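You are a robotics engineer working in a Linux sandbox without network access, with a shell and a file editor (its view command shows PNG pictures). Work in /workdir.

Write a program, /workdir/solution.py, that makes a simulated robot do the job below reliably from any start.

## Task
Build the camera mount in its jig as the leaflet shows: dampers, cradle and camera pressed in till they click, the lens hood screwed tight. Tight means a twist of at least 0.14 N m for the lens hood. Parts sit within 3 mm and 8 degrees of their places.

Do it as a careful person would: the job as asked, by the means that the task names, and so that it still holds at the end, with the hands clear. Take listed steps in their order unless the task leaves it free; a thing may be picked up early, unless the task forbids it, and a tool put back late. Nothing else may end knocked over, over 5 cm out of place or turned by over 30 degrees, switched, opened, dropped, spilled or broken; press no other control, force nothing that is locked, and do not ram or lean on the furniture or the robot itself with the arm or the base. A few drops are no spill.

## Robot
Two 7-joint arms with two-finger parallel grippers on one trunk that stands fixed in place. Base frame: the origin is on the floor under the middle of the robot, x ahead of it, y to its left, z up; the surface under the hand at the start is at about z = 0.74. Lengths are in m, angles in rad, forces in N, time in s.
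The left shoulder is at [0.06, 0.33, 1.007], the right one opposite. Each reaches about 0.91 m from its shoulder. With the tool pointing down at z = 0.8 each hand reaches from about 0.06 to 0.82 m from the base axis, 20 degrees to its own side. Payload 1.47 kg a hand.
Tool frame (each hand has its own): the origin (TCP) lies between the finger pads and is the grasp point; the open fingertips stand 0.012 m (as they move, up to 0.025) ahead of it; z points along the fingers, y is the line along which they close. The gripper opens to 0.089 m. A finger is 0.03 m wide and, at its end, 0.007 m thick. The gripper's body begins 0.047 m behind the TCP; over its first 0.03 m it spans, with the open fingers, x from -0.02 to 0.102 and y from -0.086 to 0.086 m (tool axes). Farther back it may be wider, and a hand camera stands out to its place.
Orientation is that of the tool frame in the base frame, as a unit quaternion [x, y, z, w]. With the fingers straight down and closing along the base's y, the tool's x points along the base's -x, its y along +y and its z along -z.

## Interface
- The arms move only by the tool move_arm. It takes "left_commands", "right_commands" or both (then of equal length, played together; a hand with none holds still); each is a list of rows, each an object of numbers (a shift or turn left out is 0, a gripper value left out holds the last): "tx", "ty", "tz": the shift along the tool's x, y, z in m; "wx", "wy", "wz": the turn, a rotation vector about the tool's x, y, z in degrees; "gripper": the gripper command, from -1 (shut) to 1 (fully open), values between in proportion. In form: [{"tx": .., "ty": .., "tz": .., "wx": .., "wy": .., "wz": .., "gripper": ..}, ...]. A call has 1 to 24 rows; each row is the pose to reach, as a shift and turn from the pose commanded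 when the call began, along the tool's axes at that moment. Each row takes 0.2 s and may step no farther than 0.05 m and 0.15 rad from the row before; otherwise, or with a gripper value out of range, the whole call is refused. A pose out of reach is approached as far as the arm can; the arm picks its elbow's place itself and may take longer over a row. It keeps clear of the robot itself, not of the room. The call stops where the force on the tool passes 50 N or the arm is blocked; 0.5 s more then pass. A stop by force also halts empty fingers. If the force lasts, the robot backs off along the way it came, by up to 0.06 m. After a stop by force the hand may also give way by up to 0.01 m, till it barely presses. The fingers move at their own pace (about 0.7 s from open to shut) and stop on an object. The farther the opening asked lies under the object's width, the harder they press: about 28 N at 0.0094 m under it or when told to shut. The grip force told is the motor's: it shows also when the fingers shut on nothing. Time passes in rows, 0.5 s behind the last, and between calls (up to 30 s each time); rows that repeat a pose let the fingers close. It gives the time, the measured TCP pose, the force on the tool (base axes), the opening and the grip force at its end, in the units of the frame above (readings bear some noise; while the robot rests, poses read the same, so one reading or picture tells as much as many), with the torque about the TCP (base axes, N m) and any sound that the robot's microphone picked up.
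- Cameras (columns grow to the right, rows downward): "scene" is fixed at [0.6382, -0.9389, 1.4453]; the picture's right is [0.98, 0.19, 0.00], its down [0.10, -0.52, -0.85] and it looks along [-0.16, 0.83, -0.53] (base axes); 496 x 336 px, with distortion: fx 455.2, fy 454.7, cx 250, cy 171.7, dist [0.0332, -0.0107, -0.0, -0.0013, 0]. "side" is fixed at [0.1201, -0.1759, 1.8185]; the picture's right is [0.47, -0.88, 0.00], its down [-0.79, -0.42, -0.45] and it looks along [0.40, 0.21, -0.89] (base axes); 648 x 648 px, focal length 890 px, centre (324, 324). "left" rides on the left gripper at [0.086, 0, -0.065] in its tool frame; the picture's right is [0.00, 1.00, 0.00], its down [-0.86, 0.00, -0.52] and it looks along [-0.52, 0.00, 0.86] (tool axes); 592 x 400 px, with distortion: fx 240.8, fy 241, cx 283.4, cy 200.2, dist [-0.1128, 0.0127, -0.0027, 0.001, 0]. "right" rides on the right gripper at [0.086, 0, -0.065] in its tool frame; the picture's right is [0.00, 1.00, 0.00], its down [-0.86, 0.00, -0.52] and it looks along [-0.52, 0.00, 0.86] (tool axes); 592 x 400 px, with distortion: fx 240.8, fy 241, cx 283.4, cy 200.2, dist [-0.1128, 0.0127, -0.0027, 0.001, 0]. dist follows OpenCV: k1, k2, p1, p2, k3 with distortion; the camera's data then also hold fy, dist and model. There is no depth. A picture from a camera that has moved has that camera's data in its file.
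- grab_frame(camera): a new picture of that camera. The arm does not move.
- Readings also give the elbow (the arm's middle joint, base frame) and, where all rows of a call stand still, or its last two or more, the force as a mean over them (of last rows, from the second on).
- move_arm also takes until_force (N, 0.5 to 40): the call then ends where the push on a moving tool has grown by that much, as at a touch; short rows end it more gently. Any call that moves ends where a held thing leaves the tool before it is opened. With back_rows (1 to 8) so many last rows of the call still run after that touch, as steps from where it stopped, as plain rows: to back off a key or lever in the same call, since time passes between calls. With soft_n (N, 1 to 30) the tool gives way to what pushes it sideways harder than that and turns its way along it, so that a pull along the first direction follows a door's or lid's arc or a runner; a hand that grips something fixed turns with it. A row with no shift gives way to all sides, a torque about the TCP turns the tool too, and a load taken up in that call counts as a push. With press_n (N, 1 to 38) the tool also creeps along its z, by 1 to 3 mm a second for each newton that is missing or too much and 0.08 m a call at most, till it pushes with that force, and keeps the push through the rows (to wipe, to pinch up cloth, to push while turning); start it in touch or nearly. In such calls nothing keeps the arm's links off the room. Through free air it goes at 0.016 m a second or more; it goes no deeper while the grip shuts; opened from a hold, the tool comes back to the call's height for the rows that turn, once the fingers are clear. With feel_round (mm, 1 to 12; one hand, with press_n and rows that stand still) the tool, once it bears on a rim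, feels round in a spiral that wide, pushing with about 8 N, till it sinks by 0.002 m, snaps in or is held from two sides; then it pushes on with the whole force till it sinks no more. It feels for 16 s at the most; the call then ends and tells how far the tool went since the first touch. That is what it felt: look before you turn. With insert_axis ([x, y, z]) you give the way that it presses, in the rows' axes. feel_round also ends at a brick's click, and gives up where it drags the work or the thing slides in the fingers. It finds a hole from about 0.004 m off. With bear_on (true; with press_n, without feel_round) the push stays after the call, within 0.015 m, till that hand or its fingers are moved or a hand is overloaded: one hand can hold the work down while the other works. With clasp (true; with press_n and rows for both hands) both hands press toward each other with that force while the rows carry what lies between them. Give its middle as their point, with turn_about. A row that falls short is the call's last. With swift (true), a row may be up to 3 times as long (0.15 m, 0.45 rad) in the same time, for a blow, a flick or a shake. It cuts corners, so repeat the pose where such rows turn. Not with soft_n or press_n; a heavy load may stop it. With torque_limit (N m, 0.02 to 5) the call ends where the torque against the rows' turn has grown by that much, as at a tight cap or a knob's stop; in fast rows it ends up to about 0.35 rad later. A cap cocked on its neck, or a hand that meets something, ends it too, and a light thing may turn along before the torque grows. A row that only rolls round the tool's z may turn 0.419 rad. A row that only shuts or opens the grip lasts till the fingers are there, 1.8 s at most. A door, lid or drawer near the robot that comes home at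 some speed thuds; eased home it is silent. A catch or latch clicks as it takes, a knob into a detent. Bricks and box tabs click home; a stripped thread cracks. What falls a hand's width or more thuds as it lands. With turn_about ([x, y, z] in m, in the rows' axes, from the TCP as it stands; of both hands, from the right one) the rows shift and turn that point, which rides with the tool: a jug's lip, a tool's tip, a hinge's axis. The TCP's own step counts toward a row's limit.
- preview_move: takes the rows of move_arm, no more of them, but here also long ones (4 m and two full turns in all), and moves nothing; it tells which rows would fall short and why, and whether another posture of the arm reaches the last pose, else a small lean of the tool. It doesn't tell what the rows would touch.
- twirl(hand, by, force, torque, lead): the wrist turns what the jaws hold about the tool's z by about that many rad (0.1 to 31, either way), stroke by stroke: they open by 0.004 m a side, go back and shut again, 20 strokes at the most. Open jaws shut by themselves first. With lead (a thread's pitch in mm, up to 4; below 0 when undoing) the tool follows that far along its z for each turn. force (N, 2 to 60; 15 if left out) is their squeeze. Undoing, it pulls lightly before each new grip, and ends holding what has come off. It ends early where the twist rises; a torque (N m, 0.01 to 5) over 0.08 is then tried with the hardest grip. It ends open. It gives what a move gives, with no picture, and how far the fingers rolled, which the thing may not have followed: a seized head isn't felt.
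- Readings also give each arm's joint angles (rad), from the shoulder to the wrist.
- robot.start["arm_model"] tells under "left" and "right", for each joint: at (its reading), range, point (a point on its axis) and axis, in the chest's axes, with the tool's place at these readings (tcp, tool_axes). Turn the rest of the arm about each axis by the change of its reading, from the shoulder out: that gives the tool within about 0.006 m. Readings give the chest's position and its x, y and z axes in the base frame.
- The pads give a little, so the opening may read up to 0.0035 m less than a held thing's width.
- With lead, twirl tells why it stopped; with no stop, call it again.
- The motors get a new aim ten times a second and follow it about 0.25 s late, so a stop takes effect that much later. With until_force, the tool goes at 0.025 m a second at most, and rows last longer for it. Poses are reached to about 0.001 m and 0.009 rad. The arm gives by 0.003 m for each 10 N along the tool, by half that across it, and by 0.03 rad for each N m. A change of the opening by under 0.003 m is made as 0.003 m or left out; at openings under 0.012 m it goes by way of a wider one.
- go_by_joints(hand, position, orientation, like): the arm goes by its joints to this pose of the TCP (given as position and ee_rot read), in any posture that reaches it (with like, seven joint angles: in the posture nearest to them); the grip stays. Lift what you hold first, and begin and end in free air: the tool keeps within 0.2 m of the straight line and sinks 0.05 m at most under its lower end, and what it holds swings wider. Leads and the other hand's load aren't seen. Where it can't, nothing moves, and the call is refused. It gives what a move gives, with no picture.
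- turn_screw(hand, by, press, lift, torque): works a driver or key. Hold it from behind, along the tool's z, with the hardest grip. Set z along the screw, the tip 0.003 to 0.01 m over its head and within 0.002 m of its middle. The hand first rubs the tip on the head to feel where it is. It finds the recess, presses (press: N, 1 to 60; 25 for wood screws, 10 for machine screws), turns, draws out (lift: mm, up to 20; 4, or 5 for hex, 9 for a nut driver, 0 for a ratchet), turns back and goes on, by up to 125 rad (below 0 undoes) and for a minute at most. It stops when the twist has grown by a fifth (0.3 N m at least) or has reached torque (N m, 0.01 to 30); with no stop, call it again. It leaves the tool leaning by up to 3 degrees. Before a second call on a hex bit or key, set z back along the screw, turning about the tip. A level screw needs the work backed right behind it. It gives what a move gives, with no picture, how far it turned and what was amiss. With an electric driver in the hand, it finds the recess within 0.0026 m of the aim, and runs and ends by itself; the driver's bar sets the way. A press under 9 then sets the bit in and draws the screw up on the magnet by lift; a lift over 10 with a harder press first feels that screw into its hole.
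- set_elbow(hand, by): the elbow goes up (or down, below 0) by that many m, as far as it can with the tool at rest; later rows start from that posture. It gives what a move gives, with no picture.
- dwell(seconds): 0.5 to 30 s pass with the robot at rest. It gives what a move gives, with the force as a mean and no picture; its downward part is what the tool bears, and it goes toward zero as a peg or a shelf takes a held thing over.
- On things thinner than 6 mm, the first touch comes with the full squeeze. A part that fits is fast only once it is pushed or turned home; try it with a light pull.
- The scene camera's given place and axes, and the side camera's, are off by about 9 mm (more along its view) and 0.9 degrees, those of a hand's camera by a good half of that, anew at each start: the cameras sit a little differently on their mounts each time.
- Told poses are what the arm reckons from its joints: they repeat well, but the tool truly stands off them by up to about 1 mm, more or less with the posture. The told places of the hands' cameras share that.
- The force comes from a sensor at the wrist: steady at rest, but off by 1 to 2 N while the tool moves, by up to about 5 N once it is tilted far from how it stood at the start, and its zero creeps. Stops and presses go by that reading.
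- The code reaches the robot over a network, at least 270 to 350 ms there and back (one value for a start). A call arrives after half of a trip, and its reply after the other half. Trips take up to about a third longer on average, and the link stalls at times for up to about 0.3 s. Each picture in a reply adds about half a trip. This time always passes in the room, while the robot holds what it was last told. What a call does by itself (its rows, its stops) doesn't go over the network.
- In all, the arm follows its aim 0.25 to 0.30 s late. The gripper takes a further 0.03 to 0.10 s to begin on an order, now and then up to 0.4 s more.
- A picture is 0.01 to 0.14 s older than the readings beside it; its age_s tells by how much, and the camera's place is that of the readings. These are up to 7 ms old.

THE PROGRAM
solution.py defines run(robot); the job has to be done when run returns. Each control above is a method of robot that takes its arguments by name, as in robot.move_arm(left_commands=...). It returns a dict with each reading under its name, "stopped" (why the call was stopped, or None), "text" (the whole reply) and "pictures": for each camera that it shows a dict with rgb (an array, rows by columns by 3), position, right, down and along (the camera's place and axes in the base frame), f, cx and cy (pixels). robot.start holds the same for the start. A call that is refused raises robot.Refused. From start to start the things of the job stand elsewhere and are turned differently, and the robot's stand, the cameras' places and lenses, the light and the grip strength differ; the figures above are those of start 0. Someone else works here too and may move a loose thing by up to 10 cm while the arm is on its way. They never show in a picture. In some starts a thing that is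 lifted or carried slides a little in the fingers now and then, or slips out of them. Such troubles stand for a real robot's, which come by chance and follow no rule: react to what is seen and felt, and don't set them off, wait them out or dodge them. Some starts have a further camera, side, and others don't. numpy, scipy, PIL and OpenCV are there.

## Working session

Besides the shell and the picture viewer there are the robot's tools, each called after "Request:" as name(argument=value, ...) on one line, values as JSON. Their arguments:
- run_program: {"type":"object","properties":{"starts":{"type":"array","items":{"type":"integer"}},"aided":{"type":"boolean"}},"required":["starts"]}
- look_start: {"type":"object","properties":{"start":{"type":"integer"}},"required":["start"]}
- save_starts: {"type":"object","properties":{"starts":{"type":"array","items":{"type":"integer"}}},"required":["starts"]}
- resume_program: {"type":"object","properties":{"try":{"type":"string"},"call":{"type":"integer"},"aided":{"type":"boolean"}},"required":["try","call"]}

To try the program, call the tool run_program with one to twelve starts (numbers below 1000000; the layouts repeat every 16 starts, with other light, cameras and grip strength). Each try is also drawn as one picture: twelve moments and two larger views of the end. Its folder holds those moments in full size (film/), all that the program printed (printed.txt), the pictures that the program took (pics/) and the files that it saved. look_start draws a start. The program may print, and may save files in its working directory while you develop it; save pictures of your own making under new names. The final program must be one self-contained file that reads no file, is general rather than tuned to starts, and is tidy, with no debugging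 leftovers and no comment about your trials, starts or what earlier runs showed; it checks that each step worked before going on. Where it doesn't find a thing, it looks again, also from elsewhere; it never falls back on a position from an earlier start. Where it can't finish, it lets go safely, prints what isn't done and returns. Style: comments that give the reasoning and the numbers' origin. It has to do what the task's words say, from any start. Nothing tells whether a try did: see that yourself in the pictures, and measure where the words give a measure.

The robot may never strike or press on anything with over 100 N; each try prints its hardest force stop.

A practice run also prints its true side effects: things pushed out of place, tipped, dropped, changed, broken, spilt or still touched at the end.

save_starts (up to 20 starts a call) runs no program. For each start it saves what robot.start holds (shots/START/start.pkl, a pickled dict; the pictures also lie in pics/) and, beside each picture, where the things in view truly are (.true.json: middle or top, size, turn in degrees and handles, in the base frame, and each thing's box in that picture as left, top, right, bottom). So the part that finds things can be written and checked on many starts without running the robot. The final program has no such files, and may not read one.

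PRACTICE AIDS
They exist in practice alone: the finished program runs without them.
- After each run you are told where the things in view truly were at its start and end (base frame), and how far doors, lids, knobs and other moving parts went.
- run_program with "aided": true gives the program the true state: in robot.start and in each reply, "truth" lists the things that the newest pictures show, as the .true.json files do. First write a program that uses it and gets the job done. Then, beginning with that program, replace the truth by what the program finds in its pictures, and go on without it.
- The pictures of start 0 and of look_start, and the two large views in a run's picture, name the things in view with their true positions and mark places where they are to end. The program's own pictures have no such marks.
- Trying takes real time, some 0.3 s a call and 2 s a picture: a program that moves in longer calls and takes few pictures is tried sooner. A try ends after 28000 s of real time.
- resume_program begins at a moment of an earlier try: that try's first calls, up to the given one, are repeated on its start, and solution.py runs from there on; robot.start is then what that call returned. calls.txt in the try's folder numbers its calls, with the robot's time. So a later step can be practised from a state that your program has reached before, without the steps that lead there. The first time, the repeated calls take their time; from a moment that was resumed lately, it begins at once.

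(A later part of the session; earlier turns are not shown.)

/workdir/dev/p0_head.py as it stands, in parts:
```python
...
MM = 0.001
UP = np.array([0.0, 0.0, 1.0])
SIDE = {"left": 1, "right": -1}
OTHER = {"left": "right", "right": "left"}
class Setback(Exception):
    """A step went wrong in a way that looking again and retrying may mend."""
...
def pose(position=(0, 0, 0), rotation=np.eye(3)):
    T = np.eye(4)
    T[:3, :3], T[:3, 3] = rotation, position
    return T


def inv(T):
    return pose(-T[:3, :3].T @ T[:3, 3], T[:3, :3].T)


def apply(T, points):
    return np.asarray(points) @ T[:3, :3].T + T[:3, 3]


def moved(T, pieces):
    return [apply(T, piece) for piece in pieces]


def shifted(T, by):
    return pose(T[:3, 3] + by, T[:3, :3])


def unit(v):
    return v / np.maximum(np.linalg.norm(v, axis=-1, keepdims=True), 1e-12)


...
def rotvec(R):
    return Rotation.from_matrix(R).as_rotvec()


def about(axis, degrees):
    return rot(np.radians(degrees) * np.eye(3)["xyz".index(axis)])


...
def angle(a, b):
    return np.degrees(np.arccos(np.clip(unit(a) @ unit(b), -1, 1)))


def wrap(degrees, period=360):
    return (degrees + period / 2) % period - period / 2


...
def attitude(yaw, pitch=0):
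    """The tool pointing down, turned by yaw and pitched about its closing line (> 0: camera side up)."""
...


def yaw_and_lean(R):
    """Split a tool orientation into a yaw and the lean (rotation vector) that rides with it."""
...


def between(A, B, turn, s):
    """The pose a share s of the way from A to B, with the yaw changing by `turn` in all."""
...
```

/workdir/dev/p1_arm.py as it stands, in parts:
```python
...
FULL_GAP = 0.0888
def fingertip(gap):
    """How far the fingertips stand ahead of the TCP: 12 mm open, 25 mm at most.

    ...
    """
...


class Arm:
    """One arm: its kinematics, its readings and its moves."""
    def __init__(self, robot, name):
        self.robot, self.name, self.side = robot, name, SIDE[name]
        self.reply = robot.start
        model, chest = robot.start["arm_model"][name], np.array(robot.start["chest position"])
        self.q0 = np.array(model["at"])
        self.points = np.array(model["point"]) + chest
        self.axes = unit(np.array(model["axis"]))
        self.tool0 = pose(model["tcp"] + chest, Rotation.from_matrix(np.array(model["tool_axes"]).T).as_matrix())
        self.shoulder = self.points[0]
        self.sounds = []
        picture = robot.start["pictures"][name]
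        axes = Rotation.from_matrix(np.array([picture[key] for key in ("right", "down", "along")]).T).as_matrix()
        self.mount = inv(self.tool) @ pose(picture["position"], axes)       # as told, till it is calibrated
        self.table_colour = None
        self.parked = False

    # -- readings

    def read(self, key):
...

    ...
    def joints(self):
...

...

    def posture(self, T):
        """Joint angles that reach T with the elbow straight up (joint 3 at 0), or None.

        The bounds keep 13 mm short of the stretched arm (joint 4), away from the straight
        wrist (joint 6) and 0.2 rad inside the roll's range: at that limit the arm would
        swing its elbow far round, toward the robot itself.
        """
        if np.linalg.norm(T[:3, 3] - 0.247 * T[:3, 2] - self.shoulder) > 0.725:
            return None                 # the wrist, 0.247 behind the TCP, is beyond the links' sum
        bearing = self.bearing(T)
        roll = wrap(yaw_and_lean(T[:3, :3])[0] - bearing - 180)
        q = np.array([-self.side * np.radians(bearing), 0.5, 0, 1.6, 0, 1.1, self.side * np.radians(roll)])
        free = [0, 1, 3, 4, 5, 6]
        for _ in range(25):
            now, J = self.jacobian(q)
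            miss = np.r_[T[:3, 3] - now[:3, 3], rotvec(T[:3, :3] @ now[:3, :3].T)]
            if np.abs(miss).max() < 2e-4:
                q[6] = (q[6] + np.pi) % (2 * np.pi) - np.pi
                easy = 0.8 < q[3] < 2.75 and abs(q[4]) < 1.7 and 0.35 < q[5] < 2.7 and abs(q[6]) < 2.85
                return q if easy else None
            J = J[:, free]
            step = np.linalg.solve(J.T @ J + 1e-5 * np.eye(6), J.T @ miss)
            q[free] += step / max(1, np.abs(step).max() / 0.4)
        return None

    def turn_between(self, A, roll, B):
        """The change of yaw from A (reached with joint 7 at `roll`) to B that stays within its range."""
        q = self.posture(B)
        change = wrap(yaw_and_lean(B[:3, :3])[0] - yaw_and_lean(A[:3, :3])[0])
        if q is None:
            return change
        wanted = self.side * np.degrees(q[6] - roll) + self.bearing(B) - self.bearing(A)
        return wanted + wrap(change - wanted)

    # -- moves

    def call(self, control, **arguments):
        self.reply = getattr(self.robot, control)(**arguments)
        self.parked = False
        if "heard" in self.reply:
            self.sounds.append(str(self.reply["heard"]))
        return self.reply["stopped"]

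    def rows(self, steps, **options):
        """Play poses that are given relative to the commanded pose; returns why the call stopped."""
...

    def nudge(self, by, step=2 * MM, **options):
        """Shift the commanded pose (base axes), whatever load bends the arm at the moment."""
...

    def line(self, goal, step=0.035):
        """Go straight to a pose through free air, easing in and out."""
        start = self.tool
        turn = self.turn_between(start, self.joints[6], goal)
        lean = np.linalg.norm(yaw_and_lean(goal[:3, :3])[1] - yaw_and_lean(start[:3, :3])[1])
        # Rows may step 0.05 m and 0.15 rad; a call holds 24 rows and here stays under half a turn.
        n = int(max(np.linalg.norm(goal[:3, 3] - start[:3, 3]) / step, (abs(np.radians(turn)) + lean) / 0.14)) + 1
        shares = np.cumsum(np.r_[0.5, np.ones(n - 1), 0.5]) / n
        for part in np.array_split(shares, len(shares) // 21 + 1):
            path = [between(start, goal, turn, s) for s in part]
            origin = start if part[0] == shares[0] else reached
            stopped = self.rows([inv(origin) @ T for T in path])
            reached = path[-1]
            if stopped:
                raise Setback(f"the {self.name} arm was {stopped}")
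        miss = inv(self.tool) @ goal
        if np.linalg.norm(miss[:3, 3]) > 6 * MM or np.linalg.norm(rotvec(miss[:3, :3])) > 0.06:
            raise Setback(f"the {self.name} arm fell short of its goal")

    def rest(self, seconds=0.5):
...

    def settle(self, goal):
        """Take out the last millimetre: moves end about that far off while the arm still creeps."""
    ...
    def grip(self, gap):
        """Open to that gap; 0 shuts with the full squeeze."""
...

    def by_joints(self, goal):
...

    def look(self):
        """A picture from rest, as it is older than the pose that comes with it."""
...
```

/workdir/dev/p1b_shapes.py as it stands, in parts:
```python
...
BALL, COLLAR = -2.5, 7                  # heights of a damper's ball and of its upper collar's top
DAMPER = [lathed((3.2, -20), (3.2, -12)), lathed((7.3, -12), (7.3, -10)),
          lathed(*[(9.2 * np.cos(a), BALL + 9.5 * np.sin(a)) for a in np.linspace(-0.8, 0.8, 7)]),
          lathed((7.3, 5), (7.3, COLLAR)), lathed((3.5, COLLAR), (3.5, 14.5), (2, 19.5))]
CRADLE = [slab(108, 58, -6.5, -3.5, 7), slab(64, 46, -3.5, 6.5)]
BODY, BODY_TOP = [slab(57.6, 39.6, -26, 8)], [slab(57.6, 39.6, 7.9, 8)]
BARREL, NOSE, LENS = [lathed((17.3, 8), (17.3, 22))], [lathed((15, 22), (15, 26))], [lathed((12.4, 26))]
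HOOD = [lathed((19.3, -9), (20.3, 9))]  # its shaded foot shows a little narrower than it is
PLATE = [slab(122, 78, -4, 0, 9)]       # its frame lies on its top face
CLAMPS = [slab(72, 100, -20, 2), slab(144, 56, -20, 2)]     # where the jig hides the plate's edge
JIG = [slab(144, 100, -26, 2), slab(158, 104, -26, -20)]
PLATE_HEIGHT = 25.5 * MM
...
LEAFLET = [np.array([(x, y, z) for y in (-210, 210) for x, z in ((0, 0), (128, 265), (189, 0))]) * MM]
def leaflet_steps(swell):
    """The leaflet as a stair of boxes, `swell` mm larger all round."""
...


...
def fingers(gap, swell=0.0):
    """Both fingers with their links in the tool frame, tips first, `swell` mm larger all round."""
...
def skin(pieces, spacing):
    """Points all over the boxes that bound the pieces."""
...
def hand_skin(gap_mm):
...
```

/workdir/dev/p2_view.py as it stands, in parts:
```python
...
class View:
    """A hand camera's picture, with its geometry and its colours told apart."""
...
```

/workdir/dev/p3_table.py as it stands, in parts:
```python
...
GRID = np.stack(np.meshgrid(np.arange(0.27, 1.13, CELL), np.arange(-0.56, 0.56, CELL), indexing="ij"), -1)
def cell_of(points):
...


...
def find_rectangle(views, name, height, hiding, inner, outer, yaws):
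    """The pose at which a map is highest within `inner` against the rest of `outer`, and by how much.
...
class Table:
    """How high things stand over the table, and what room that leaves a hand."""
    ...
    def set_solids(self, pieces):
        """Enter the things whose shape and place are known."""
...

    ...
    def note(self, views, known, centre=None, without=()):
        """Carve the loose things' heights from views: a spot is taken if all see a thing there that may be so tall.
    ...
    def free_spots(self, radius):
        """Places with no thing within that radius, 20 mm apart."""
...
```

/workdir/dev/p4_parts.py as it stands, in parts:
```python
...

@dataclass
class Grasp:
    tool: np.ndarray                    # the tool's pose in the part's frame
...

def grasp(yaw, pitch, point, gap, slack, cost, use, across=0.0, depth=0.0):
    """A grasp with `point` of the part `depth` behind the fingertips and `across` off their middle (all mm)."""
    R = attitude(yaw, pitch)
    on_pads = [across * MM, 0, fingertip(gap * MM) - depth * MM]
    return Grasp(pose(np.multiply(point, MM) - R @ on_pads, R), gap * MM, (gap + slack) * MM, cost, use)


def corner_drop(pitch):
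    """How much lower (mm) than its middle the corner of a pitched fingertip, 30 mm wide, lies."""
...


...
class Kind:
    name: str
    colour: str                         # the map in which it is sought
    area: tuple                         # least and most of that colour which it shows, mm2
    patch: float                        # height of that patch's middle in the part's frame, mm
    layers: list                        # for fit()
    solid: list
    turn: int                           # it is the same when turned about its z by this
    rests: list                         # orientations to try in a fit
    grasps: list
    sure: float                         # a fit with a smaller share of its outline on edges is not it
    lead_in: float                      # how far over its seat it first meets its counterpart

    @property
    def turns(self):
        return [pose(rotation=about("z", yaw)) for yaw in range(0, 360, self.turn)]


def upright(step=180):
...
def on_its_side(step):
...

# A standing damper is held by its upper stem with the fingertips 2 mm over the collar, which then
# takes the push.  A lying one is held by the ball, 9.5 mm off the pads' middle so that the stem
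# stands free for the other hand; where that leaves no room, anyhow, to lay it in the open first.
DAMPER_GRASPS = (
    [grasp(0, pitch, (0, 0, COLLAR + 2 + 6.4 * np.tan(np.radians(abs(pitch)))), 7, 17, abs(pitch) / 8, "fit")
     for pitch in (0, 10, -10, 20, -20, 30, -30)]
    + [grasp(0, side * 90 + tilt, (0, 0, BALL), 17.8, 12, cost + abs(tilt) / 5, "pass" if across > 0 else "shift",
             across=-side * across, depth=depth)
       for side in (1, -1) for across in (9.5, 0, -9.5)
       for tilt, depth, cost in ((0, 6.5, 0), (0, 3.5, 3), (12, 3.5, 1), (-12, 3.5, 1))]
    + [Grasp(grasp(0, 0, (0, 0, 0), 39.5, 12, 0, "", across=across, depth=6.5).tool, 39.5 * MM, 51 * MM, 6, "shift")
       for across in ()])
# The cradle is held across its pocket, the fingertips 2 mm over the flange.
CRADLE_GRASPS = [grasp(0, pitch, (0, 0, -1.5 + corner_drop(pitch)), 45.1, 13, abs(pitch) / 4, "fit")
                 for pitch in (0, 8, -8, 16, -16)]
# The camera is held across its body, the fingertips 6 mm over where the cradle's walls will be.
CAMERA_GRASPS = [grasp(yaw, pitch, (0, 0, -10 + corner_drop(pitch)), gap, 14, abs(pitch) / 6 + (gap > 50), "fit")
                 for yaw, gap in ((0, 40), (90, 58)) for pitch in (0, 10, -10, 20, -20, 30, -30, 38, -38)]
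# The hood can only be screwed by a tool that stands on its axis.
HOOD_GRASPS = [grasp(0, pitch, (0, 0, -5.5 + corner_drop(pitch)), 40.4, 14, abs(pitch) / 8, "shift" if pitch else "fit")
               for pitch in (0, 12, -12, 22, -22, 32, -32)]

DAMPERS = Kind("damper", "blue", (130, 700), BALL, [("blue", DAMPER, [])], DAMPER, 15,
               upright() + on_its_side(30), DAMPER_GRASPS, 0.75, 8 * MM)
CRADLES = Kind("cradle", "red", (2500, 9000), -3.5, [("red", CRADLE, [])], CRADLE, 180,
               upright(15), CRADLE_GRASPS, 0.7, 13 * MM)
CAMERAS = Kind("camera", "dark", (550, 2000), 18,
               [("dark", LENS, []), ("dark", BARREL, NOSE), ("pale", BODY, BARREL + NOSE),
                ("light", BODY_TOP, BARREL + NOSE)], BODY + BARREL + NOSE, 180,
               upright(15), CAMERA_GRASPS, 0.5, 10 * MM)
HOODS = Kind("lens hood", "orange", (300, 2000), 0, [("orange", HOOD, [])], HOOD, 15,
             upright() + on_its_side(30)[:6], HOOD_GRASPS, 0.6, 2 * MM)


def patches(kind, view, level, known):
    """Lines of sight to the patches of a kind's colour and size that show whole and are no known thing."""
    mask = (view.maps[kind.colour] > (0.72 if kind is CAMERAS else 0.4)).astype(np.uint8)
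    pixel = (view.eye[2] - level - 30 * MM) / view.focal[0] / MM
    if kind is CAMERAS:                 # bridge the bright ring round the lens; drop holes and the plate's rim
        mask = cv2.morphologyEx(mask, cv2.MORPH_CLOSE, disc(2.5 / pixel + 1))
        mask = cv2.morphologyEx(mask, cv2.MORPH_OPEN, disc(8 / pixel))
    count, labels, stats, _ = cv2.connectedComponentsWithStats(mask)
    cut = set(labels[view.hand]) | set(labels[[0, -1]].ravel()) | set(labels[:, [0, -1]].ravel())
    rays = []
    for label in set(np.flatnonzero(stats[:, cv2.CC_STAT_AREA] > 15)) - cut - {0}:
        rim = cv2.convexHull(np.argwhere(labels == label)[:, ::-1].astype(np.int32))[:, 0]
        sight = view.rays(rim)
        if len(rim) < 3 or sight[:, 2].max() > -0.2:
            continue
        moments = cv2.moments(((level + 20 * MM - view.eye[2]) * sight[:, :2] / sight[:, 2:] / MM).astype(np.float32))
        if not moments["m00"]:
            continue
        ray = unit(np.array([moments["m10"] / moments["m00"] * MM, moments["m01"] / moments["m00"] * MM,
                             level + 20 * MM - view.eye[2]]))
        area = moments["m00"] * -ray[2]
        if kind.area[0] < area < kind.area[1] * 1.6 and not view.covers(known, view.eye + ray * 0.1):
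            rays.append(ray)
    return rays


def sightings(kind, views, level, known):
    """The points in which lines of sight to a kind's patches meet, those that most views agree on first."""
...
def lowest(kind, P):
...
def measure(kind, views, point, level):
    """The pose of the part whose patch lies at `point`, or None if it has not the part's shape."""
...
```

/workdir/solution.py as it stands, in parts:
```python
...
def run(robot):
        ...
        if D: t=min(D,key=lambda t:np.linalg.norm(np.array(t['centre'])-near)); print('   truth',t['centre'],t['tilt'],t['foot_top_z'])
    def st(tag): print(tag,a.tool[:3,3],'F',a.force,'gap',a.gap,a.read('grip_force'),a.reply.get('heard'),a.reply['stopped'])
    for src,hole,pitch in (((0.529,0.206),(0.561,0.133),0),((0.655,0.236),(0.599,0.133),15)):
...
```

```bash
cd /workdir; python3 - <<'E'
import re
p='dev/p4_parts.py'; s=open(p).read()
s=s.replace('''def grasp(yaw, pitch, point, gap, slack, cost, use, across=0.0, depth=0.0):
    """A grasp with `point` of the part `depth` behind the fingertips and `across` off their middle (all mm)."""
    R = attitude(yaw, pitch)
''','''def grasp(R, height, gap, slack, cost, use, across=0.0, depth=0.0):
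    """A grasp with the part's axis at `height` lying `depth` behind the fingertips and `across` off their middle.

    R is the tool's orientation; the fingers open `slack` wider than the part.  All in mm.
    """
''').replace('pose(np.multiply(point, MM) - R @ on_pads, R)','pose(UP * height * MM - R @ on_pads, R)')
s=s.replace('@dataclass\nclass Kind:','@dataclass(eq=False)\nclass Kind:').replace('@dataclass\nclass Grasp:','@dataclass(eq=False)\nclass Grasp:')
s=s.replace('''    lead_in: float                      # how far over its seat it first meets its counterpart
''','''    seats: list                         # its places in the plate's frame
    lead_in: float                      # how far over its seat it first meets its counterpart
    push: float                         # the most that it is pushed with: half again what it takes to click
''')
a=s.index('# A standing damper is held'); b=s.index('def patches')
s=s[:a]+'''# A standing damper is held by its upper stem with the fingertips 2 mm over the collar, which then
# takes the push.  A lying one is held by the ball, 9.5 mm off the pads' middle so that the stem
# stands free for the other hand; where that leaves no room, anyhow, to lay it in the open first.
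DAMPER_GRASPS = (
    [grasp(attitude(0, pitch), COLLAR + 2 + 6.4 * np.tan(np.radians(abs(pitch))), 7, 17, abs(pitch) / 8, "fit")
     for pitch in (0, 10, -10, 20, -20, 30, -30)]
    + [grasp(attitude(0, side * 90 + tilt), BALL, 17.8, 12, cost, "pass" if across > 0 else "shift",
             side * across, depth)
       for side in (1, -1) for across in (9.5, 0, -9.5)
       for tilt, depth, cost in ((0, 6, 0), (0, 3.5, 3), (12, 4, 3), (-12, 4, 3), (25, 4, 5), (-25, 4, 5))]
    + [grasp(attitude(0, 90) @ about("z", 90), 0, 39, 12, 6, "shift", across, 6) for across in (0, 9.5, -9.5)])
# The cradle is held across its pocket, the fingertips 2 mm over the flange.
CRADLE_GRASPS = [grasp(attitude(0, pitch), -1.5 + corner_drop(pitch), 45.1, 13, abs(pitch) / 4, "fit")
                 for pitch in (0, 8, -8, 16, -16)]
# The camera is held across its body, the fingertips 6 mm over where the cradle's walls will be.
CAMERA_GRASPS = [grasp(attitude(yaw, pitch), -10 + corner_drop(pitch), gap, 14, abs(pitch) / 6 + yaw / 90, "fit")
                 for yaw, gap in ((0, 40), (90, 58)) for pitch in (0, 10, -10, 20, -20, 30, -30, 38, -38)]
# The hood is held with the fingertips 3.5 mm over its foot.
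HOOD_GRASPS = [grasp(attitude(0, pitch), -5.5 + corner_drop(pitch), 40.4, 14, abs(pitch) / 5, "fit")
               for pitch in (0, 12, -12, 22, -22, 32, -32)]


def seats(height, spots=((0, 0),)):
    return [pose(np.array([x, y, height]) * MM) for x, y in spots]


DAMPERS = Kind("damper", "blue", (130, 700), BALL, [("blue", DAMPER, [])], DAMPER, 15,
               upright() + on_its_side(30), DAMPER_GRASPS, 0.75,
               seats(12, itertools.product((43, -43), (19, -19))), 8 * MM, 25)
CRADLES = Kind("cradle", "red", (2500, 9000), -3.5, [("red", CRADLE, [])], CRADLE, 180,
               upright(15), CRADLE_GRASPS, 0.7, seats(25.5), 13 * MM, 36)
CAMERAS = Kind("camera", "dark", (550, 2000), 18,
               [("dark", LENS, []), ("dark", BARREL, NOSE), ("pale", BODY, BARREL + NOSE),
                ("light", BODY_TOP, BARREL + NOSE)], BODY + BARREL + NOSE, 180,
               upright(15), CAMERA_GRASPS, 0.5, seats(48), 10 * MM, 35)
HOODS = Kind("lens hood", "orange", (300, 2000), 0, [("orange", HOOD, [])], HOOD, 15,
             upright() + on_its_side(30)[:6], HOOD_GRASPS, 0.6, seats(81), 2 * MM, 0)
KINDS = (DAMPERS, CRADLES, CAMERAS, HOODS)      # in the leaflet's order


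'''+s[b:]
open(p,'w').write(s)

p='dev/p1_arm.py'; s=open(p).read()
s=s.replace('''        self.parked = False

    # -- readings''','''        self.parked = False
        self.load = None                # the part in the fingers

    # -- readings''')
s=s.replace('''    def posture(self, T):''','''    def roll(self, T):
        """How far the hand is turned from having its camera on the far side, where joint 7 reads 0."""
        return wrap(yaw_and_lean(T[:3, :3])[0] - self.bearing(T) - 180)

    def stretch(self, T):
        """From the shoulder to the wrist, which lies 0.247 behind the TCP; 0.725 is all there is."""
        return np.linalg.norm(T[:3, 3] - 0.247 * T[:3, 2] - self.shoulder)

    def strain(self, T):
        """A cost for rolling the hand far, stretching the arm and reaching across the chest."""
        return (abs(self.roll(T)) / 90 + max(0, self.stretch(T) - 0.68) / 0.015
                + max(0, -self.side * self.bearing(T) - 35) / 10)

    def posture(self, T):''')
s=s.replace('''        if np.linalg.norm(T[:3, 3] - 0.247 * T[:3, 2] - self.shoulder) > 0.725:
            return None                 # the wrist, 0.247 behind the TCP, is beyond the links' sum
        bearing = self.bearing(T)
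        roll = wrap(yaw_and_lean(T[:3, :3])[0] - bearing - 180)
        q = np.array([-self.side * np.radians(bearing), 0.5, 0, 1.6, 0, 1.1, self.side * np.radians(roll)])
''','''        if self.stretch(T) > 0.725:
            return None
        q = np.r_[-self.side * np.radians(self.bearing(T)), 0.5, 0, 1.6, 0, 1.1, self.side * np.radians(self.roll(T))]
''')
s=s.replace('''    # -- moves
''','''    def viewpoint(self, target, yaw, pitch, distance, above, aside=0.0):
        """The tool pose that puts a target `distance` from the camera, `above` (degrees) and `aside` off its axis."""
        R = attitude(yaw, pitch)
        return pose(target - R @ apply(self.mount, about("x", above) @ [aside, 0, distance]), R)

    # -- moves
''')
s=s.replace('''    def line(self, goal, step=0.035):''','''    def feel(self, by, step=2 * MM):
        """Shift slowly and stop at a touch (3.5 N: the moving sensor errs by 2); tells whether there was one."""
        stopped = self.nudge(by, step, until_force=3.5)
        if stopped and "as was asked" not in stopped:
            raise Setback(f"the {self.name} arm was {stopped}")
        return bool(stopped)

    def line(self, goal, step=0.035):''')
open(p,'w').write(s)
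E
cat > dev/p5_job.py <<'E'


# ---------------------------------------------------------------- getting about

CLEAR = 62 * MM                         # over the table; the tallest loose thing, the camera, has 52 mm


@dataclass(eq=False)
class Hold:
    """An arm's grasp on a part at `place`: in the base frame while planning, in the tool frame once held."""
    arm: Arm
    kind: Kind
    grasp: Grasp
    place: np.ndarray
    cost: float = 0.0
    seat: np.ndarray = None

    @property
    def tool(self):
        return self.place @ self.grasp.tool


def cheapest(holds):
    return min(filter(None, holds), key=lambda hold: hold.cost, default=None)


def way_out(T):
    """The steepest direction in which the pads slide along a part's sides."""
    return unit(UP - T[:3, 1] * T[2, 1])


def flat_distance(a, b):
    return np.linalg.norm(a[:2] - b[:2])


class Bench:
    """The arms at the table: what is known to stand there, and how they get about and look."""

    def __init__(self, robot):
        self.arms = {name: Arm(robot, name) for name in SIDE}
        self.table = Table()
        self.leaflet = self.plate = None
        self.measured_by = None         # the arm in whose reckoning the plate's pose is; they differ by 1 mm
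        self.fitted = []                # (kind, seat) of the parts that are in
        self.leads = {kind: [] for kind in KINDS}       # where loose parts were seen
        self.setbacks = 0

    def built(self):
        """The fitted parts' pieces, in the plate's frame."""
        return [piece for kind, seat in self.fitted for piece in moved(seat, kind.solid)]

    def known(self):
        return moved(self.leaflet, LEAFLET) + moved(self.plate, JIG + self.built())

    def update_table(self, leaflet_error=4):
        self.table.set_solids(moved(self.leaflet, leaflet_steps(leaflet_error)) + moved(self.plate, JIG + self.built()))

    # -- travel

    def body(self, arm):
        """Points all over a hand and its load, in the tool frame."""
        points = hand_skin(round(arm.gap / MM))
        if arm.load:
            points = np.vstack([points, apply(arm.load.place, skin(arm.load.kind.solid, 4 * MM))])
        return points

    def passable(self, arm, stops, body):
        """Whether straight legs between the stops stay in reach and keep as much room as the ends have."""
        needed = max(2, min(self.table.room(apply(T, body)) for T in (stops[0], stops[-1])))
        roll = arm.joints[6]
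        for A, B in zip(stops, stops[1:]):
            q, turn = arm.posture(B), arm.turn_between(A, roll, B)
            n = 4 * int(1 + max(np.linalg.norm(B[:3, 3] - A[:3, 3]) / 0.06, abs(turn) / 30))
            path = [between(A, B, turn, i / n) for i in range(1, n)]
            if (q is None or any(self.table.room(apply(T, body)) < min(needed, 9) for T in path)
                    or any(arm.posture(T) is None for T in path[3::4])):
                return False
            roll = q[6]
        return True

    def travel(self, arm, goal):
        """Up, over and down to a pose; higher or nearer to the robot where the straight way isn't free."""
        body = self.body(arm)

        def raised(T, height=CLEAR, back=0.0):
            rise = max(0, self.table.level + height - apply(T, body)[:, 2].min())
            return shifted(T, [-np.clip(T[0, 3] - 0.42, 0, back), 0, rise])

        start = arm.tool
        for height, back in itertools.product((CLEAR, 0.09, 0.13, 0.18, 0.3), (0, 0.05, 0.12, 0.25)):
            stops = [raised(start), raised(start, height, back), raised(goal, height, back), raised(goal)]
            if self.passable(arm, stops, body):
                break
        else:
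            raise Setback(f"the {arm.name} hand has no free way")
        for last, stop in zip([start] + stops, stops + [goal]):
            if not np.allclose(last, stop, atol=0.3 * MM):
                arm.line(stop)

    def park(self, arm):
        """Out to its own side, high over the table, with the elbow up again."""
        if not arm.parked:
            goal = pose((0.42, arm.side * 0.66, 1.08), attitude(180 + arm.side * 40))
            if arm.tool[2, 3] < self.table.level + 0.2 or arm.tool[0, 3] > 0.6:
                self.travel(arm, goal)
            arm.by_joints(goal)
            arm.parked = True

    def use(self, arm):
        self.park(self.arms[OTHER[arm.name]])
        return arm

    # -- looking

    def can_look(self, arm, T, target):
        points = apply(T, self.body(arm))
        sight = np.linspace(target, (T @ arm.mount)[:3, 3], 30)[6:]
        return (points[:, 2].min() > self.table.level + CLEAR - 5 * MM and self.table.room(points) >= 12
                and self.table.room(sight) > 0 and arm.posture(T) is not None)

    def look_from(self, arm, poses):
        views = []
        for T in poses:
            self.travel(self.use(arm), T)
            views.append(arm.look())
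        return views

    def peek(self, target, arms=None):
        """Two close pictures of a spot, 0.12 m apart and as steep as can be; other ones after each setback."""
        turns = np.roll((0, -30, 30, -60, 60), -self.setbacks).tolist() + [-90, 90, -130, 130]
        for arm in arms or sorted(self.arms.values(), key=lambda arm: flat_distance(arm.shoulder, target)):
            for (pitch, distance, above), turn in itertools.product(
                    ((12, 0.18, 12), (25, 0.18, 12), (35, 0.18, 16), (15, 0.23, 12), (40, 0.24, 20)), turns):
                yaw = 180 + arm.bearing(pose(target)) + turn
                poses = [arm.viewpoint(target, yaw, pitch, distance, above, aside) for aside in (-0.06, 0.06)]
                if all(self.can_look(arm, T, target) for T in poses):
                    if arm.gap < 0.08:
                        self.travel(self.use(arm), poses[0])
                        arm.grip(FULL_GAP)              # open fingers hide the least
                    return self.look_from(arm, poses)
        return []

    def survey(self):
        """Three pictures with each hand from 0.43 m up, well over the leaflet; other ones after each setback."""
        views, shift = [], wrap(self.setbacks, 3) * 0.04
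        for arm in self.arms.values():
            self.use(arm).grip(FULL_GAP)
            views += self.look_from(arm, [arm.viewpoint(np.array([x + shift / 2, arm.side * y + shift, 0.74]),
                                                        180 + 300 * shift, pitch, 0.43, 0)
                                          for x, y, pitch in ((0.55, 0.3, 30), (0.42, 0.18, 20), (0.58, 0.06, 34))])
        return views

    def sighted(self, kind, views):
        """Where views show loose parts of a kind: on the table and not within the jig or what is built."""
        points = sightings(kind, views, self.table.level, moved(self.leaflet, LEAFLET))
        return [point for point in points if (GRID[0, 0] < point[:2]).all() and (point[:2] < GRID[-1, -1]).all()
                and (point[2] - self.table.level) / MM > self.table.solid[tuple(cell_of(point))] + 2.5]

    def take_stock(self, views):
        self.leads = {kind: self.sighted(kind, views) for kind in KINDS}
        self.table.note(views[:6], self.known())

    def calibrate(self, arm, plate):
        """Fit the camera's place on the hand to five pictures from all round the plate; returns its pose too."""
        target, poses = plate[:3, 3], []
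        for turn, first in ((-125, (0, 0.22, 18)), (-70, (20, 0.18, 7)), (0, (30, 0.2, 7)),
                            (60, (-5, 0.2, 12)), (125, (15, 0.19, 2))):
            options = (arm.viewpoint(target, 180 + arm.bearing(plate) + arm.side * turn * share, *how)
                       for share in (1, 0.8, 0.6)
                       for how in (first, (-15, 0.2, 18), (10, 0.2, 7), (20, 0.2, 7), (30, 0.21, 7), (35, 0.23, 16)))
            poses += itertools.islice((T for T in options if self.can_look(arm, T, target)), 1)
        views, told, share = self.look_from(arm, poses), arm.mount, 0
        for reach in (16, 6) if len(views) > 2 else ():
            plate, share = fit([("dark", PLATE, CLAMPS)], views, plate, (10, 10, 10, 0.01, 0.01, 5),
                               reach=reach, calibrate=True)
        if share < 0.6:
            arm.mount = told
            raise Setback(f"the {arm.name} camera could not be calibrated on the plate")
        return plate, views

    def get_bearings(self):
        """Find the leaflet and the plate, calibrate both cameras, and note where all else lies."""
        views = self.survey()
        leaflet, match = find_rectangle(views, "pale", self.table.level, [], (0, 0.04, 0.21), (-0.02, 0.04, 0.235),
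                                        range(-45, 46, 3))
        self.leaflet = fit([("pale", LEAFLET, [])], views, leaflet, (15, 15, 0.01, 0.01, 0.01, 4), reach=12)[0]
        self.plate, plate_match = find_rectangle(views, "dark", self.table.level + PLATE_HEIGHT,
                                                 moved(self.leaflet, LEAFLET), (-0.061, 0.061, 0.039),
                                                 (-0.069, 0.069, 0.047), range(0, 180, 5))
        if min(match, plate_match) < 0.35:              # a true match reads 0.6 or more
            raise Setback("the leaflet or the plate was not found")
        self.update_table(leaflet_error=18)             # till the cameras are calibrated
        heights = []
        for arm in reversed(self.arms.values()):
            self.plate, close = self.calibrate(arm, self.plate)
            heights.append(self.plate[2, 3])
            views += close
        self.table.level = np.mean(heights) - PLATE_HEIGHT
        self.leaflet[2, 3] = self.table.level
        self.leaflet = fit([("pale", LEAFLET, [])], views[:6], self.leaflet, (15, 15, 0.01, 0.01, 0.01, 4), reach=8)[0]
        self.update_table()
        self.take_stock(views)
        self.measured_by = arm

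    def find(self, kind):
        """The pose of a loose part of that kind, with the things round it entered in the table."""
        leads, followed = self.leads[kind], 0
        while leads:
            lead = leads.pop(0)
            views = self.peek(lead)
            if not views:
                continue
            points = sorted(self.sighted(kind, views), key=lambda point: flat_distance(point, lead))
            for point in [point for point in points[:1] if flat_distance(point, lead) < 0.03] + [lead]:
                P = measure(kind, views, point, self.table.level)
                if P is not None and not any(np.linalg.norm(P[:3, 3] - (self.plate @ seat)[:3, 3]) < 0.01
                                             for _, seat in self.fitted):
                    self.table.note(views, self.known(), P[:3, 3], moved(P, kind.solid))
                    leads.append(P[:3, 3])              # at the back: after a setback, another comes first
                    return P
            if followed < 3:                            # it may have been moved
                leads[:0] = [point for point in points if flat_distance(point, lead) >= 0.03
                             and all(flat_distance(point, other) > 0.02 for other in leads)][:1]
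                followed += 1
        self.take_stock(self.survey())
        raise Setback(f"no loose {kind.name} was where it had been seen")

    def remeasure(self, views, spread):
        """Fit the plate's pose anew to what the next part has to meet; it has 1 mm of play in the jig."""
        top = self.fitted[-1][0] if self.fitted else DAMPERS
        layers = [(name, moved(seat, pieces), moved(seat, hiding))
                  for kind, seat in self.fitted if kind is top and len(self.fitted) >= len(DAMPERS.seats)
                  for name, pieces, hiding in kind.layers]
        if top is DAMPERS:
            layers.append(("dark", PLATE, CLAMPS + self.built()))
        plate, share = fit(layers, views, self.plate, (spread, spread, spread / 3, 0.01, 0.01, spread), reach=5)
        if share > 0.35:
            self.plate, self.measured_by = plate, views[0].arm
            self.update_table()
        return share > 0.35

    def inspect(self, arm):
        """See that the parts fitted last are in their seats, and measure the assembly anew."""
        views = self.peek(self.plate[:3, 3] + UP * (self.fitted[-1][1][2, 3] if self.fitted else 0) / 2, [arm])
        if not views:
            raise Setback("there is no view of the jig")
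        for index in [i for i, (kind, _) in enumerate(self.fitted) if kind is self.fitted[-1][0]]:
            kind, seat = self.fitted[index]
            S = self.plate @ seat
            P, share = fit(kind.layers, views, S, (2, 2, 2, 3, 3, 3), reach=5)
            if share < 0.6 * kind.sure or np.linalg.norm(P[:3, 3] - S[:3, 3]) > 4 * MM or angle(P[:3, 2], UP) > 7:
                del self.fitted[index]
                self.leads[kind].insert(0, S[:3, 3])
                self.update_table()
                raise Setback(f"the {kind.name} is not in its seat")
        if not self.remeasure(views, 1.5):
            raise Setback("the assembly could not be measured")


# ---------------------------------------------------------------- the job

class Job(Bench):
    """Choosing grasps, and handling the parts."""

    def __init__(self, robot):
        super().__init__(robot)
        self.tight = False

    # -- planning

    def open_seats(self, kind):
        return [seat for seat in kind.seats if not any(seat is taken for _, taken in self.fitted)]

    def hold(self, arm, kind, grasp, P):
        """The easiest of the ways, alike for the part, in which an arm can have a grasp on it at P."""
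        hand, options = hand_skin(round(grasp.opening / MM)), []
        for turn in kind.turns:
            T = P @ turn @ grasp.tool
            if angle(T[:3, 2], -UP) < 48 and arm.stretch(T) < 0.725:
                room = min(self.table.room(apply(shifted(T, rise * way_out(T)), hand)) for rise in (0, 0.02))
                if room:
                    cost = grasp.cost + arm.strain(T) + 20 / room + 12 * abs(T[2, 1])
                    options.append(Hold(arm, kind, grasp, P @ turn, cost))
        return next((hold for hold in sorted(options, key=lambda hold: hold.cost)
                     if all(arm.posture(shifted(hold.tool, rise * UP)) is not None for rise in (0, CLEAR))), None)

    def hold_at_seat(self, arm, kind, grasp):
        holds = []
        for seat in self.open_seats(kind):
            hold = self.hold(arm, kind, grasp, self.plate @ seat)
            if hold:
                hold.seat = seat
                holds.append(hold)
        return cheapest(holds)

    def plan(self, kind, P, endings):
        """The best pick of a part at P from which it can be fitted, by that hand or after a hand-over."""
        picks = []
        for arm, grasp in itertools.product(self.arms.values(), kind.grasps):
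            ending = endings.get((arm, grasp))
            if grasp.use == "pass":
                ending = endings[self.arms[OTHER[arm.name]], kind.grasps[0]]
            pick = ending and self.hold(arm, kind, grasp, P)
            if pick:
                pick.cost += ending.cost
                picks.append(pick)
        return cheapest(picks)

    def resting_place(self, arm, kind, grasp, endings=None):
        """A hold that sets the part down in the open; with `endings`, so that it can be fitted from there."""
        size = max(np.linalg.norm(piece, axis=1).max() for piece in kind.solid)
        spots = [spot for spot in self.table.free_spots(size + 0.025) if spot[0] > 0.41]   # not at the table's edge
        for spot in sorted(spots, key=lambda spot: flat_distance(spot, np.array([0.5, 0])))[:60:3]:
            holds = [self.hold(arm, kind, grasp, pose(np.r_[spot, self.table.level - lowest(kind, pose(rotation=R))], R))
                     for R in kind.rests[::1 if kind is DAMPERS else 2]]
            for hold in sorted(filter(None, holds), key=lambda hold: hold.cost)[:3]:
                if endings is None or self.plan(kind, hold.place, endings):
                    return hold
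        return None

    # -- handling

    def sight(self, arm, kind, P, spread):
        """Correct a resting part's pose by one picture."""
        P, share = fit(kind.layers, [arm.look()], P, (spread, spread, 0.3, 0.01, 0.01, spread), reach=3 + 2 * spread)
        if share < 0.7 * kind.sure:
            raise Setback(f"the {kind.name} is not where it was")
        return P

    def close_in(self, hold):
        """Bring the open fingers round a part, with a look from above and one from there."""
        arm, kind, grasp = hold.arm, hold.kind, hold.grasp
        top = max(self.table.level + CLEAR, max(piece[:, 2].max() for piece in moved(hold.place, kind.solid)) + 0.012)
        out = way_out(hold.tool) * (top - apply(hold.tool, hand_skin(round(grasp.opening / MM)))[:, 2].min())
        self.travel(self.use(arm), shifted(hold.tool, out + UP * 0.005))
        arm.grip(grasp.opening)
        hold.place = self.sight(arm, kind, hold.place, 3)
        arm.settle(shifted(hold.tool, out))
        if arm.feel(-out, 2.5 * MM):
            raise Setback(f"the fingers met something on the way to the {kind.name}")
        hold.place = self.sight(arm, kind, hold.place, 1)
        arm.settle(hold.tool)

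    def seize(self, arm, kind, grasp):
        arm.grip(0)
        arm.rest()
        if abs(arm.gap - grasp.gap) > 2.5 * MM:
            raise Setback(f"the fingers missed the {kind.name}")
        arm.load = Hold(arm, kind, grasp, inv(grasp.tool))

    def pick(self, hold):
        self.close_in(hold)
        self.seize(hold.arm, hold.kind, hold.grasp)
        self.leads[hold.kind] = [lead for lead in self.leads[hold.kind] if flat_distance(lead, hold.place[:3, 3]) > 0.012]

    def let_go(self, arm):
        opening, arm.load = arm.load.grasp.opening, None
        arm.grip(opening)

    def see_load(self, arm):
        """Measure the part in the fingers, where it may have slid; returns the picture."""
        load, view = arm.load, arm.look()
        if abs(arm.gap - load.grasp.gap) > 3 * MM:
            raise Setback(f"the {load.kind.name} has slipped")
        # The pads leave it free to slide and to turn in their plane only.
        P, share = fit(load.kind.layers, [view], arm.tool @ load.place, (2, 0.5, 1.5, 1, 4, 1), arm.tool[:3, :3], reach=10)
        if share < 0.6 * load.kind.sure:
            raise Setback(f"the {load.kind.name} is not seen in the fingers")
        load.place = inv(arm.tool) @ P
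        view.fingers += moved(P, load.kind.solid)
        return view

    def set_down(self, hold):
        arm = hold.arm
        self.travel(arm, shifted(hold.place @ inv(arm.load.place), UP * CLEAR))
        arm.line(shifted(hold.place @ inv(arm.load.place), UP * 0.025))
        arm.feel(-UP * 0.03, 1.4 * MM)
        self.let_go(arm)
        self.leads[hold.kind].insert(0, hold.place[:3, 3])

    def hand_over(self, giver):
        """Pass a damper, held by its ball, to the other hand, which takes it by the stem.

        The hands lean 45 degrees toward each other; the taker has its camera below, out of the giver's way.
        """
        taker, grasp = self.arms[OTHER[giver.name]], DAMPERS.grasps[0]
        hand = hand_skin(round(grasp.opening / MM))
        for x, height, heading in itertools.product((0.46, 0.5, 0.42), (0.11, 0.14), (0, 15, -15, 30, -30)):
            taking = pose((x, 0, self.table.level + height), attitude(-taker.side * 90 + heading, -45))
            D = taking @ inv(grasp.tool)
            giving = max((D @ turn @ inv(giver.load.place) for turn in DAMPERS.turns),
                         key=lambda T: T[:3, 2] @ taking[:3, 0])
            stations = [taking @ pose((0, y, z)) for y, z in ((0, -0.14), (-0.04, -0.05), (0.04, -0.05), (0, 0))]
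            if all(arm.posture(T) is not None and self.table.room(apply(T, hand)) >= 9
                   for arm, T in [(giver, giving), (giver, giving @ pose((0, 0, -0.1)))] + [(taker, T) for T in stations]):
                break
        else:
            raise Setback("the hands have no place to meet")
        self.travel(giver, giving)
        taker.grip(grasp.opening)
        self.travel(taker, stations[0])
        try:
            giver.rest()
            D = giver.tool @ inv(giving) @ D
            views = []
            for T in stations[1:3]:
                taker.line(T, 0.02)
                views.append(taker.look())
                views[-1].fingers += moved(giver.tool, fingers(giver.gap)[:2])
            D, share = fit(DAMPERS.layers, views, D, (3, 3, 3, 6, 6, 0.01), D[:3, :3], reach=10)
            if share < 0.6 * DAMPERS.sure:
                raise Setback("the damper is not seen in the fingers")
            taker.line(D @ grasp.tool @ pose((0, 0, -0.02)), 0.02)
            taker.settle(D @ grasp.tool @ pose((0, 0, -0.02)))
            if taker.feel(taker.tool[:3, 2] * 0.02):
                raise Setback("the hands touched")
            taker.settle(D @ grasp.tool)
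            self.seize(taker, DAMPERS, grasp)
        except Setback:
            taker.grip(grasp.opening)
            taker.line(taker.tool @ pose((0, 0, -0.14)), 0.02)
            self.park(taker)
            raise
        self.let_go(giver)
        giver.line(giver.tool @ pose((0, 0, -0.1)), 0.02)
        self.park(giver)
        return taker

    def press(self, arm, unloaded):
        """Push the load down till it clicks, and once more; then take the push off.  Tells whether it clicked.

        The arm gives like a spring (2 N/mm) and slides outward as it does: each step leans
        0.3 toward the shoulder and yields 0.25 mm to each newton that is felt from the side.
        """
        start, heard, sent = arm.tool[:3, 3], len(arm.sounds), np.zeros(3)
        inward, clicked = unit((arm.shoulder - start) * [1, 1, 0]), False
        for _ in range(30):
            push = arm.force - unloaded
            if clicked or push[2] > arm.load.kind.push:
                break
            clicked = any("snap" in sound for sound in arm.sounds[heard:])
            step = (0.3 * inward * (push[2] > 2) - UP) * 2 * MM + 0.25 * MM * push * [1, 1, 0]
            if arm.nudge(step):
                break
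            sent += step
        arm.nudge(0.95 * (arm.tool[:3, 3] - start - sent))
        return any("snap" in sound for sound in arm.sounds[heard:])

    def insert(self, arm):
        """Put the load in a free seat."""
        load, kind = arm.load, arm.load.kind
        hold = self.hold_at_seat(arm, kind, load.grasp)
        if hold is None:
            raise Setback(f"no seat for the {kind.name} is in reach")
        seat = inv(self.plate) @ hold.place

        def over_seat(height, aside=(0, 0)):
            return shifted(self.plate @ seat @ inv(load.place), np.r_[aside, height])

        def left_to_go():
            return (arm.tool @ load.place - self.plate @ seat)[2, 3]

        self.travel(arm, over_seat(kind.lead_in + 0.03))
        self.see_load(arm)
        arm.line(over_seat(kind.lead_in + 0.006), 0.01)
        self.remeasure([self.see_load(arm)], 0.6)
        # If it lands on the rim it is lifted and tried 1.3 mm aside, then 2.6 mm, all round.
        for aside in [(0, 0)] + [about("z", turn)[:2, 0] * radius * MM
                                 for radius in (1.3, 2.6) for turn in (0, 180, 60, 240, 120, 300)]:
            arm.settle(over_seat(kind.lead_in + 0.004, aside))
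            unloaded = arm.force
            arm.feel(-UP * (kind.lead_in + 0.006), 1.2 * MM)
            if kind is HOODS or left_to_go() < 5.5 * MM:       # in its lead-in a part stops 3 mm short
                break
            arm.nudge(UP * 0.004)
        else:
            raise Setback(f"the {kind.name} does not find its seat")
        if kind is not HOODS and not self.press(arm, unloaded):
            raise Setback(f"the {kind.name} did not click")
        self.let_go(arm)
        self.fitted.append((kind, hold.seat))
        self.update_table()
        self.inspect(arm)

    def mount(self, kind):
        """Fit one part; one that can't be fitted from where it lies is first set down in the open."""
        P = self.find(kind)
        endings = {(arm, grasp): self.hold_at_seat(arm, kind, grasp)
                   for arm in self.arms.values() for grasp in kind.grasps if grasp.use == "fit"}
        pick = self.plan(kind, P, endings)
        if pick:
            fitter = self.arms[OTHER[pick.arm.name]] if pick.grasp.use == "pass" else pick.arm
            if fitter is not self.measured_by:
                self.inspect(fitter)
            self.pick(pick)
            self.insert(self.hand_over(pick.arm) if pick.grasp.use == "pass" else pick.arm)
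            return
        picks = [self.hold(arm, kind, grasp, P) for arm in self.arms.values() for grasp in kind.grasps]
        for pick in sorted(filter(None, picks), key=lambda pick: pick.cost)[:4]:
            place = self.resting_place(pick.arm, kind, pick.grasp, endings)
            if place:
                self.pick(pick)
                self.set_down(place)
                return
        raise Setback(f"no hand can get at the {kind.name}")

    def screw(self):
        """Screw the hood down its thread (0.8 mm a turn, 3 turns) and measure the twist that it then holds."""
        seat = HOODS.seats[0]
        hold = cheapest(self.hold(arm, HOODS, HOODS.grasps[0], self.plate @ seat) for arm in self.arms.values())
        if hold is None:
            raise Setback("no hand can stand upright over the hood")
        arm = hold.arm
        if arm is not self.measured_by:
            self.inspect(arm)
        self.close_in(hold)
        for _ in range(3):
            stopped = arm.call("twirl", hand=arm.name, by=20, force=15, torque=0.18, lead=0.8)
            if stopped:
                break
        self.seize(arm, HOODS, hold.grasp)
        unloaded, turned = arm.read("torque")[2], 0
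        while not self.tight and turned < 15:
            arm.rows([pose(rotation=about("z", 0.6))] * 3)      # 0.07 N m more each time, on a tight hood
            turned += 0.6
            self.tight = abs(arm.read("torque")[2] - unloaded) > 0.185
        arm.rows([pose(rotation=about("z", -1.5))] * 3)
        self.let_go(arm)
        if not self.tight:
            raise Setback("the hood is not tight")

    def step(self):
        missing = [kind for kind in KINDS if self.open_seats(kind)]
        if self.measured_by is None:
            self.get_bearings()
        elif missing:
            self.mount(missing[0])
        else:
            self.screw()

    def free_hands(self):
        """After a setback: set down what is still held, note where a lost part fell, and open the fingers."""
        for arm in self.arms.values():
            if arm.parked:
                continue
            arm.rest()
            load = arm.load
            if load and arm.gap > 3 * MM:
                self.set_down(self.resting_place(arm, load.kind, load.grasp))
            elif load:
                self.leads[load.kind].insert(0, np.r_[arm.tool[:2, 3], self.table.level + 0.015])
                self.let_go(arm)
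            elif arm.read("grip_force") > 5:
                arm.grip(arm.gap + 0.014)


def run(robot):
    job = Job(robot)
    while not job.tight and job.setbacks < 4:
        try:
            job.step()
        except (Setback, robot.Refused) as trouble:
            print("Setback:", trouble)
            job.setbacks += 1
            job.free_hands()
    for arm in job.arms.values():
        job.park(arm)
    print("Done." if job.tight else "Not done.")
E
cat > dev/p6_dbg.py <<'E'


# ================================================================ DEV ONLY: logging by wrapping
import pickle, sys, time, traceback
np.set_printoptions(suppress=True, precision=1, linewidth=200)
_L = dict(views=[], truth=[], job=None, f=open("trace.txt", "w"), n=0, t=0)
def _w(*a): print(f"[{_L['n']:4d} {_L['t']:6.1f}]", *a, file=_L['f'], flush=True)
_TN = {"damper": "rubber damper", "cradle": "camera cradle", "camera": "mapping camera", "lens hood": "lens hood", "plate": "hanger plate"}
def _err(name, P):
    T = [t for t in _L['truth'] or [] if t['name'] == _TN[name]]
    s = f"{name} at {np.round(P[:3,3]*1e3,1)} tilt {angle(P[:3,2],UP):.1f}"
    if not T: return s
    t = min(T, key=lambda t: np.linalg.norm(np.array(t['centre']) - P[:3, 3]))
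    e = (P[:3, 3] - t['centre'] - (UP * .002 if name == 'plate' else 0)) * 1e3
    y = wrap(np.degrees(np.arctan2(P[1, 0], P[0, 0])) - t['yaw'], 180)
    return s + f" ERR {e} truetilt {t['tilt']}" + (f" yaw {y:.1f}" if name in ('cradle', 'camera', 'plate') else '')
def _wrap(cls, name, after=None, before=None):
    old = getattr(cls, name)
    def new(self, *a, **k):
        if before: before(self, *a, **k)
        r = old(self, *a, **k)
        if after: after(self, r, *a, **k)
        return r
    setattr(cls, name, new)
def _called(self, r, control, **k):
    _L['n'] += 1; _L['t'] = self.reply['time_s']
    who = '<'.join(f.name for f in traceback.extract_stack()[-3::-1] if f.name not in ('new', 'rows', 'run', '<module>', '_run', 'step'))[:46]
    ex = {k: v for k, v in self.reply.items() if k in ('heard', 'fingers rolled', 'strokes') or 'short' in k}
    _w(f"   . {self.name[0]} {who} p{np.round(self.tool[:3,3]*1e3,1)} F{self.force} Tz{self.read('torque')[2]} g{self.gap*1e3:.1f} q3 {self.joints[2]:.2f} q7 {self.joints[6]:.2f}", ex or '', ('STOP ' + r[:110]) if r else '')
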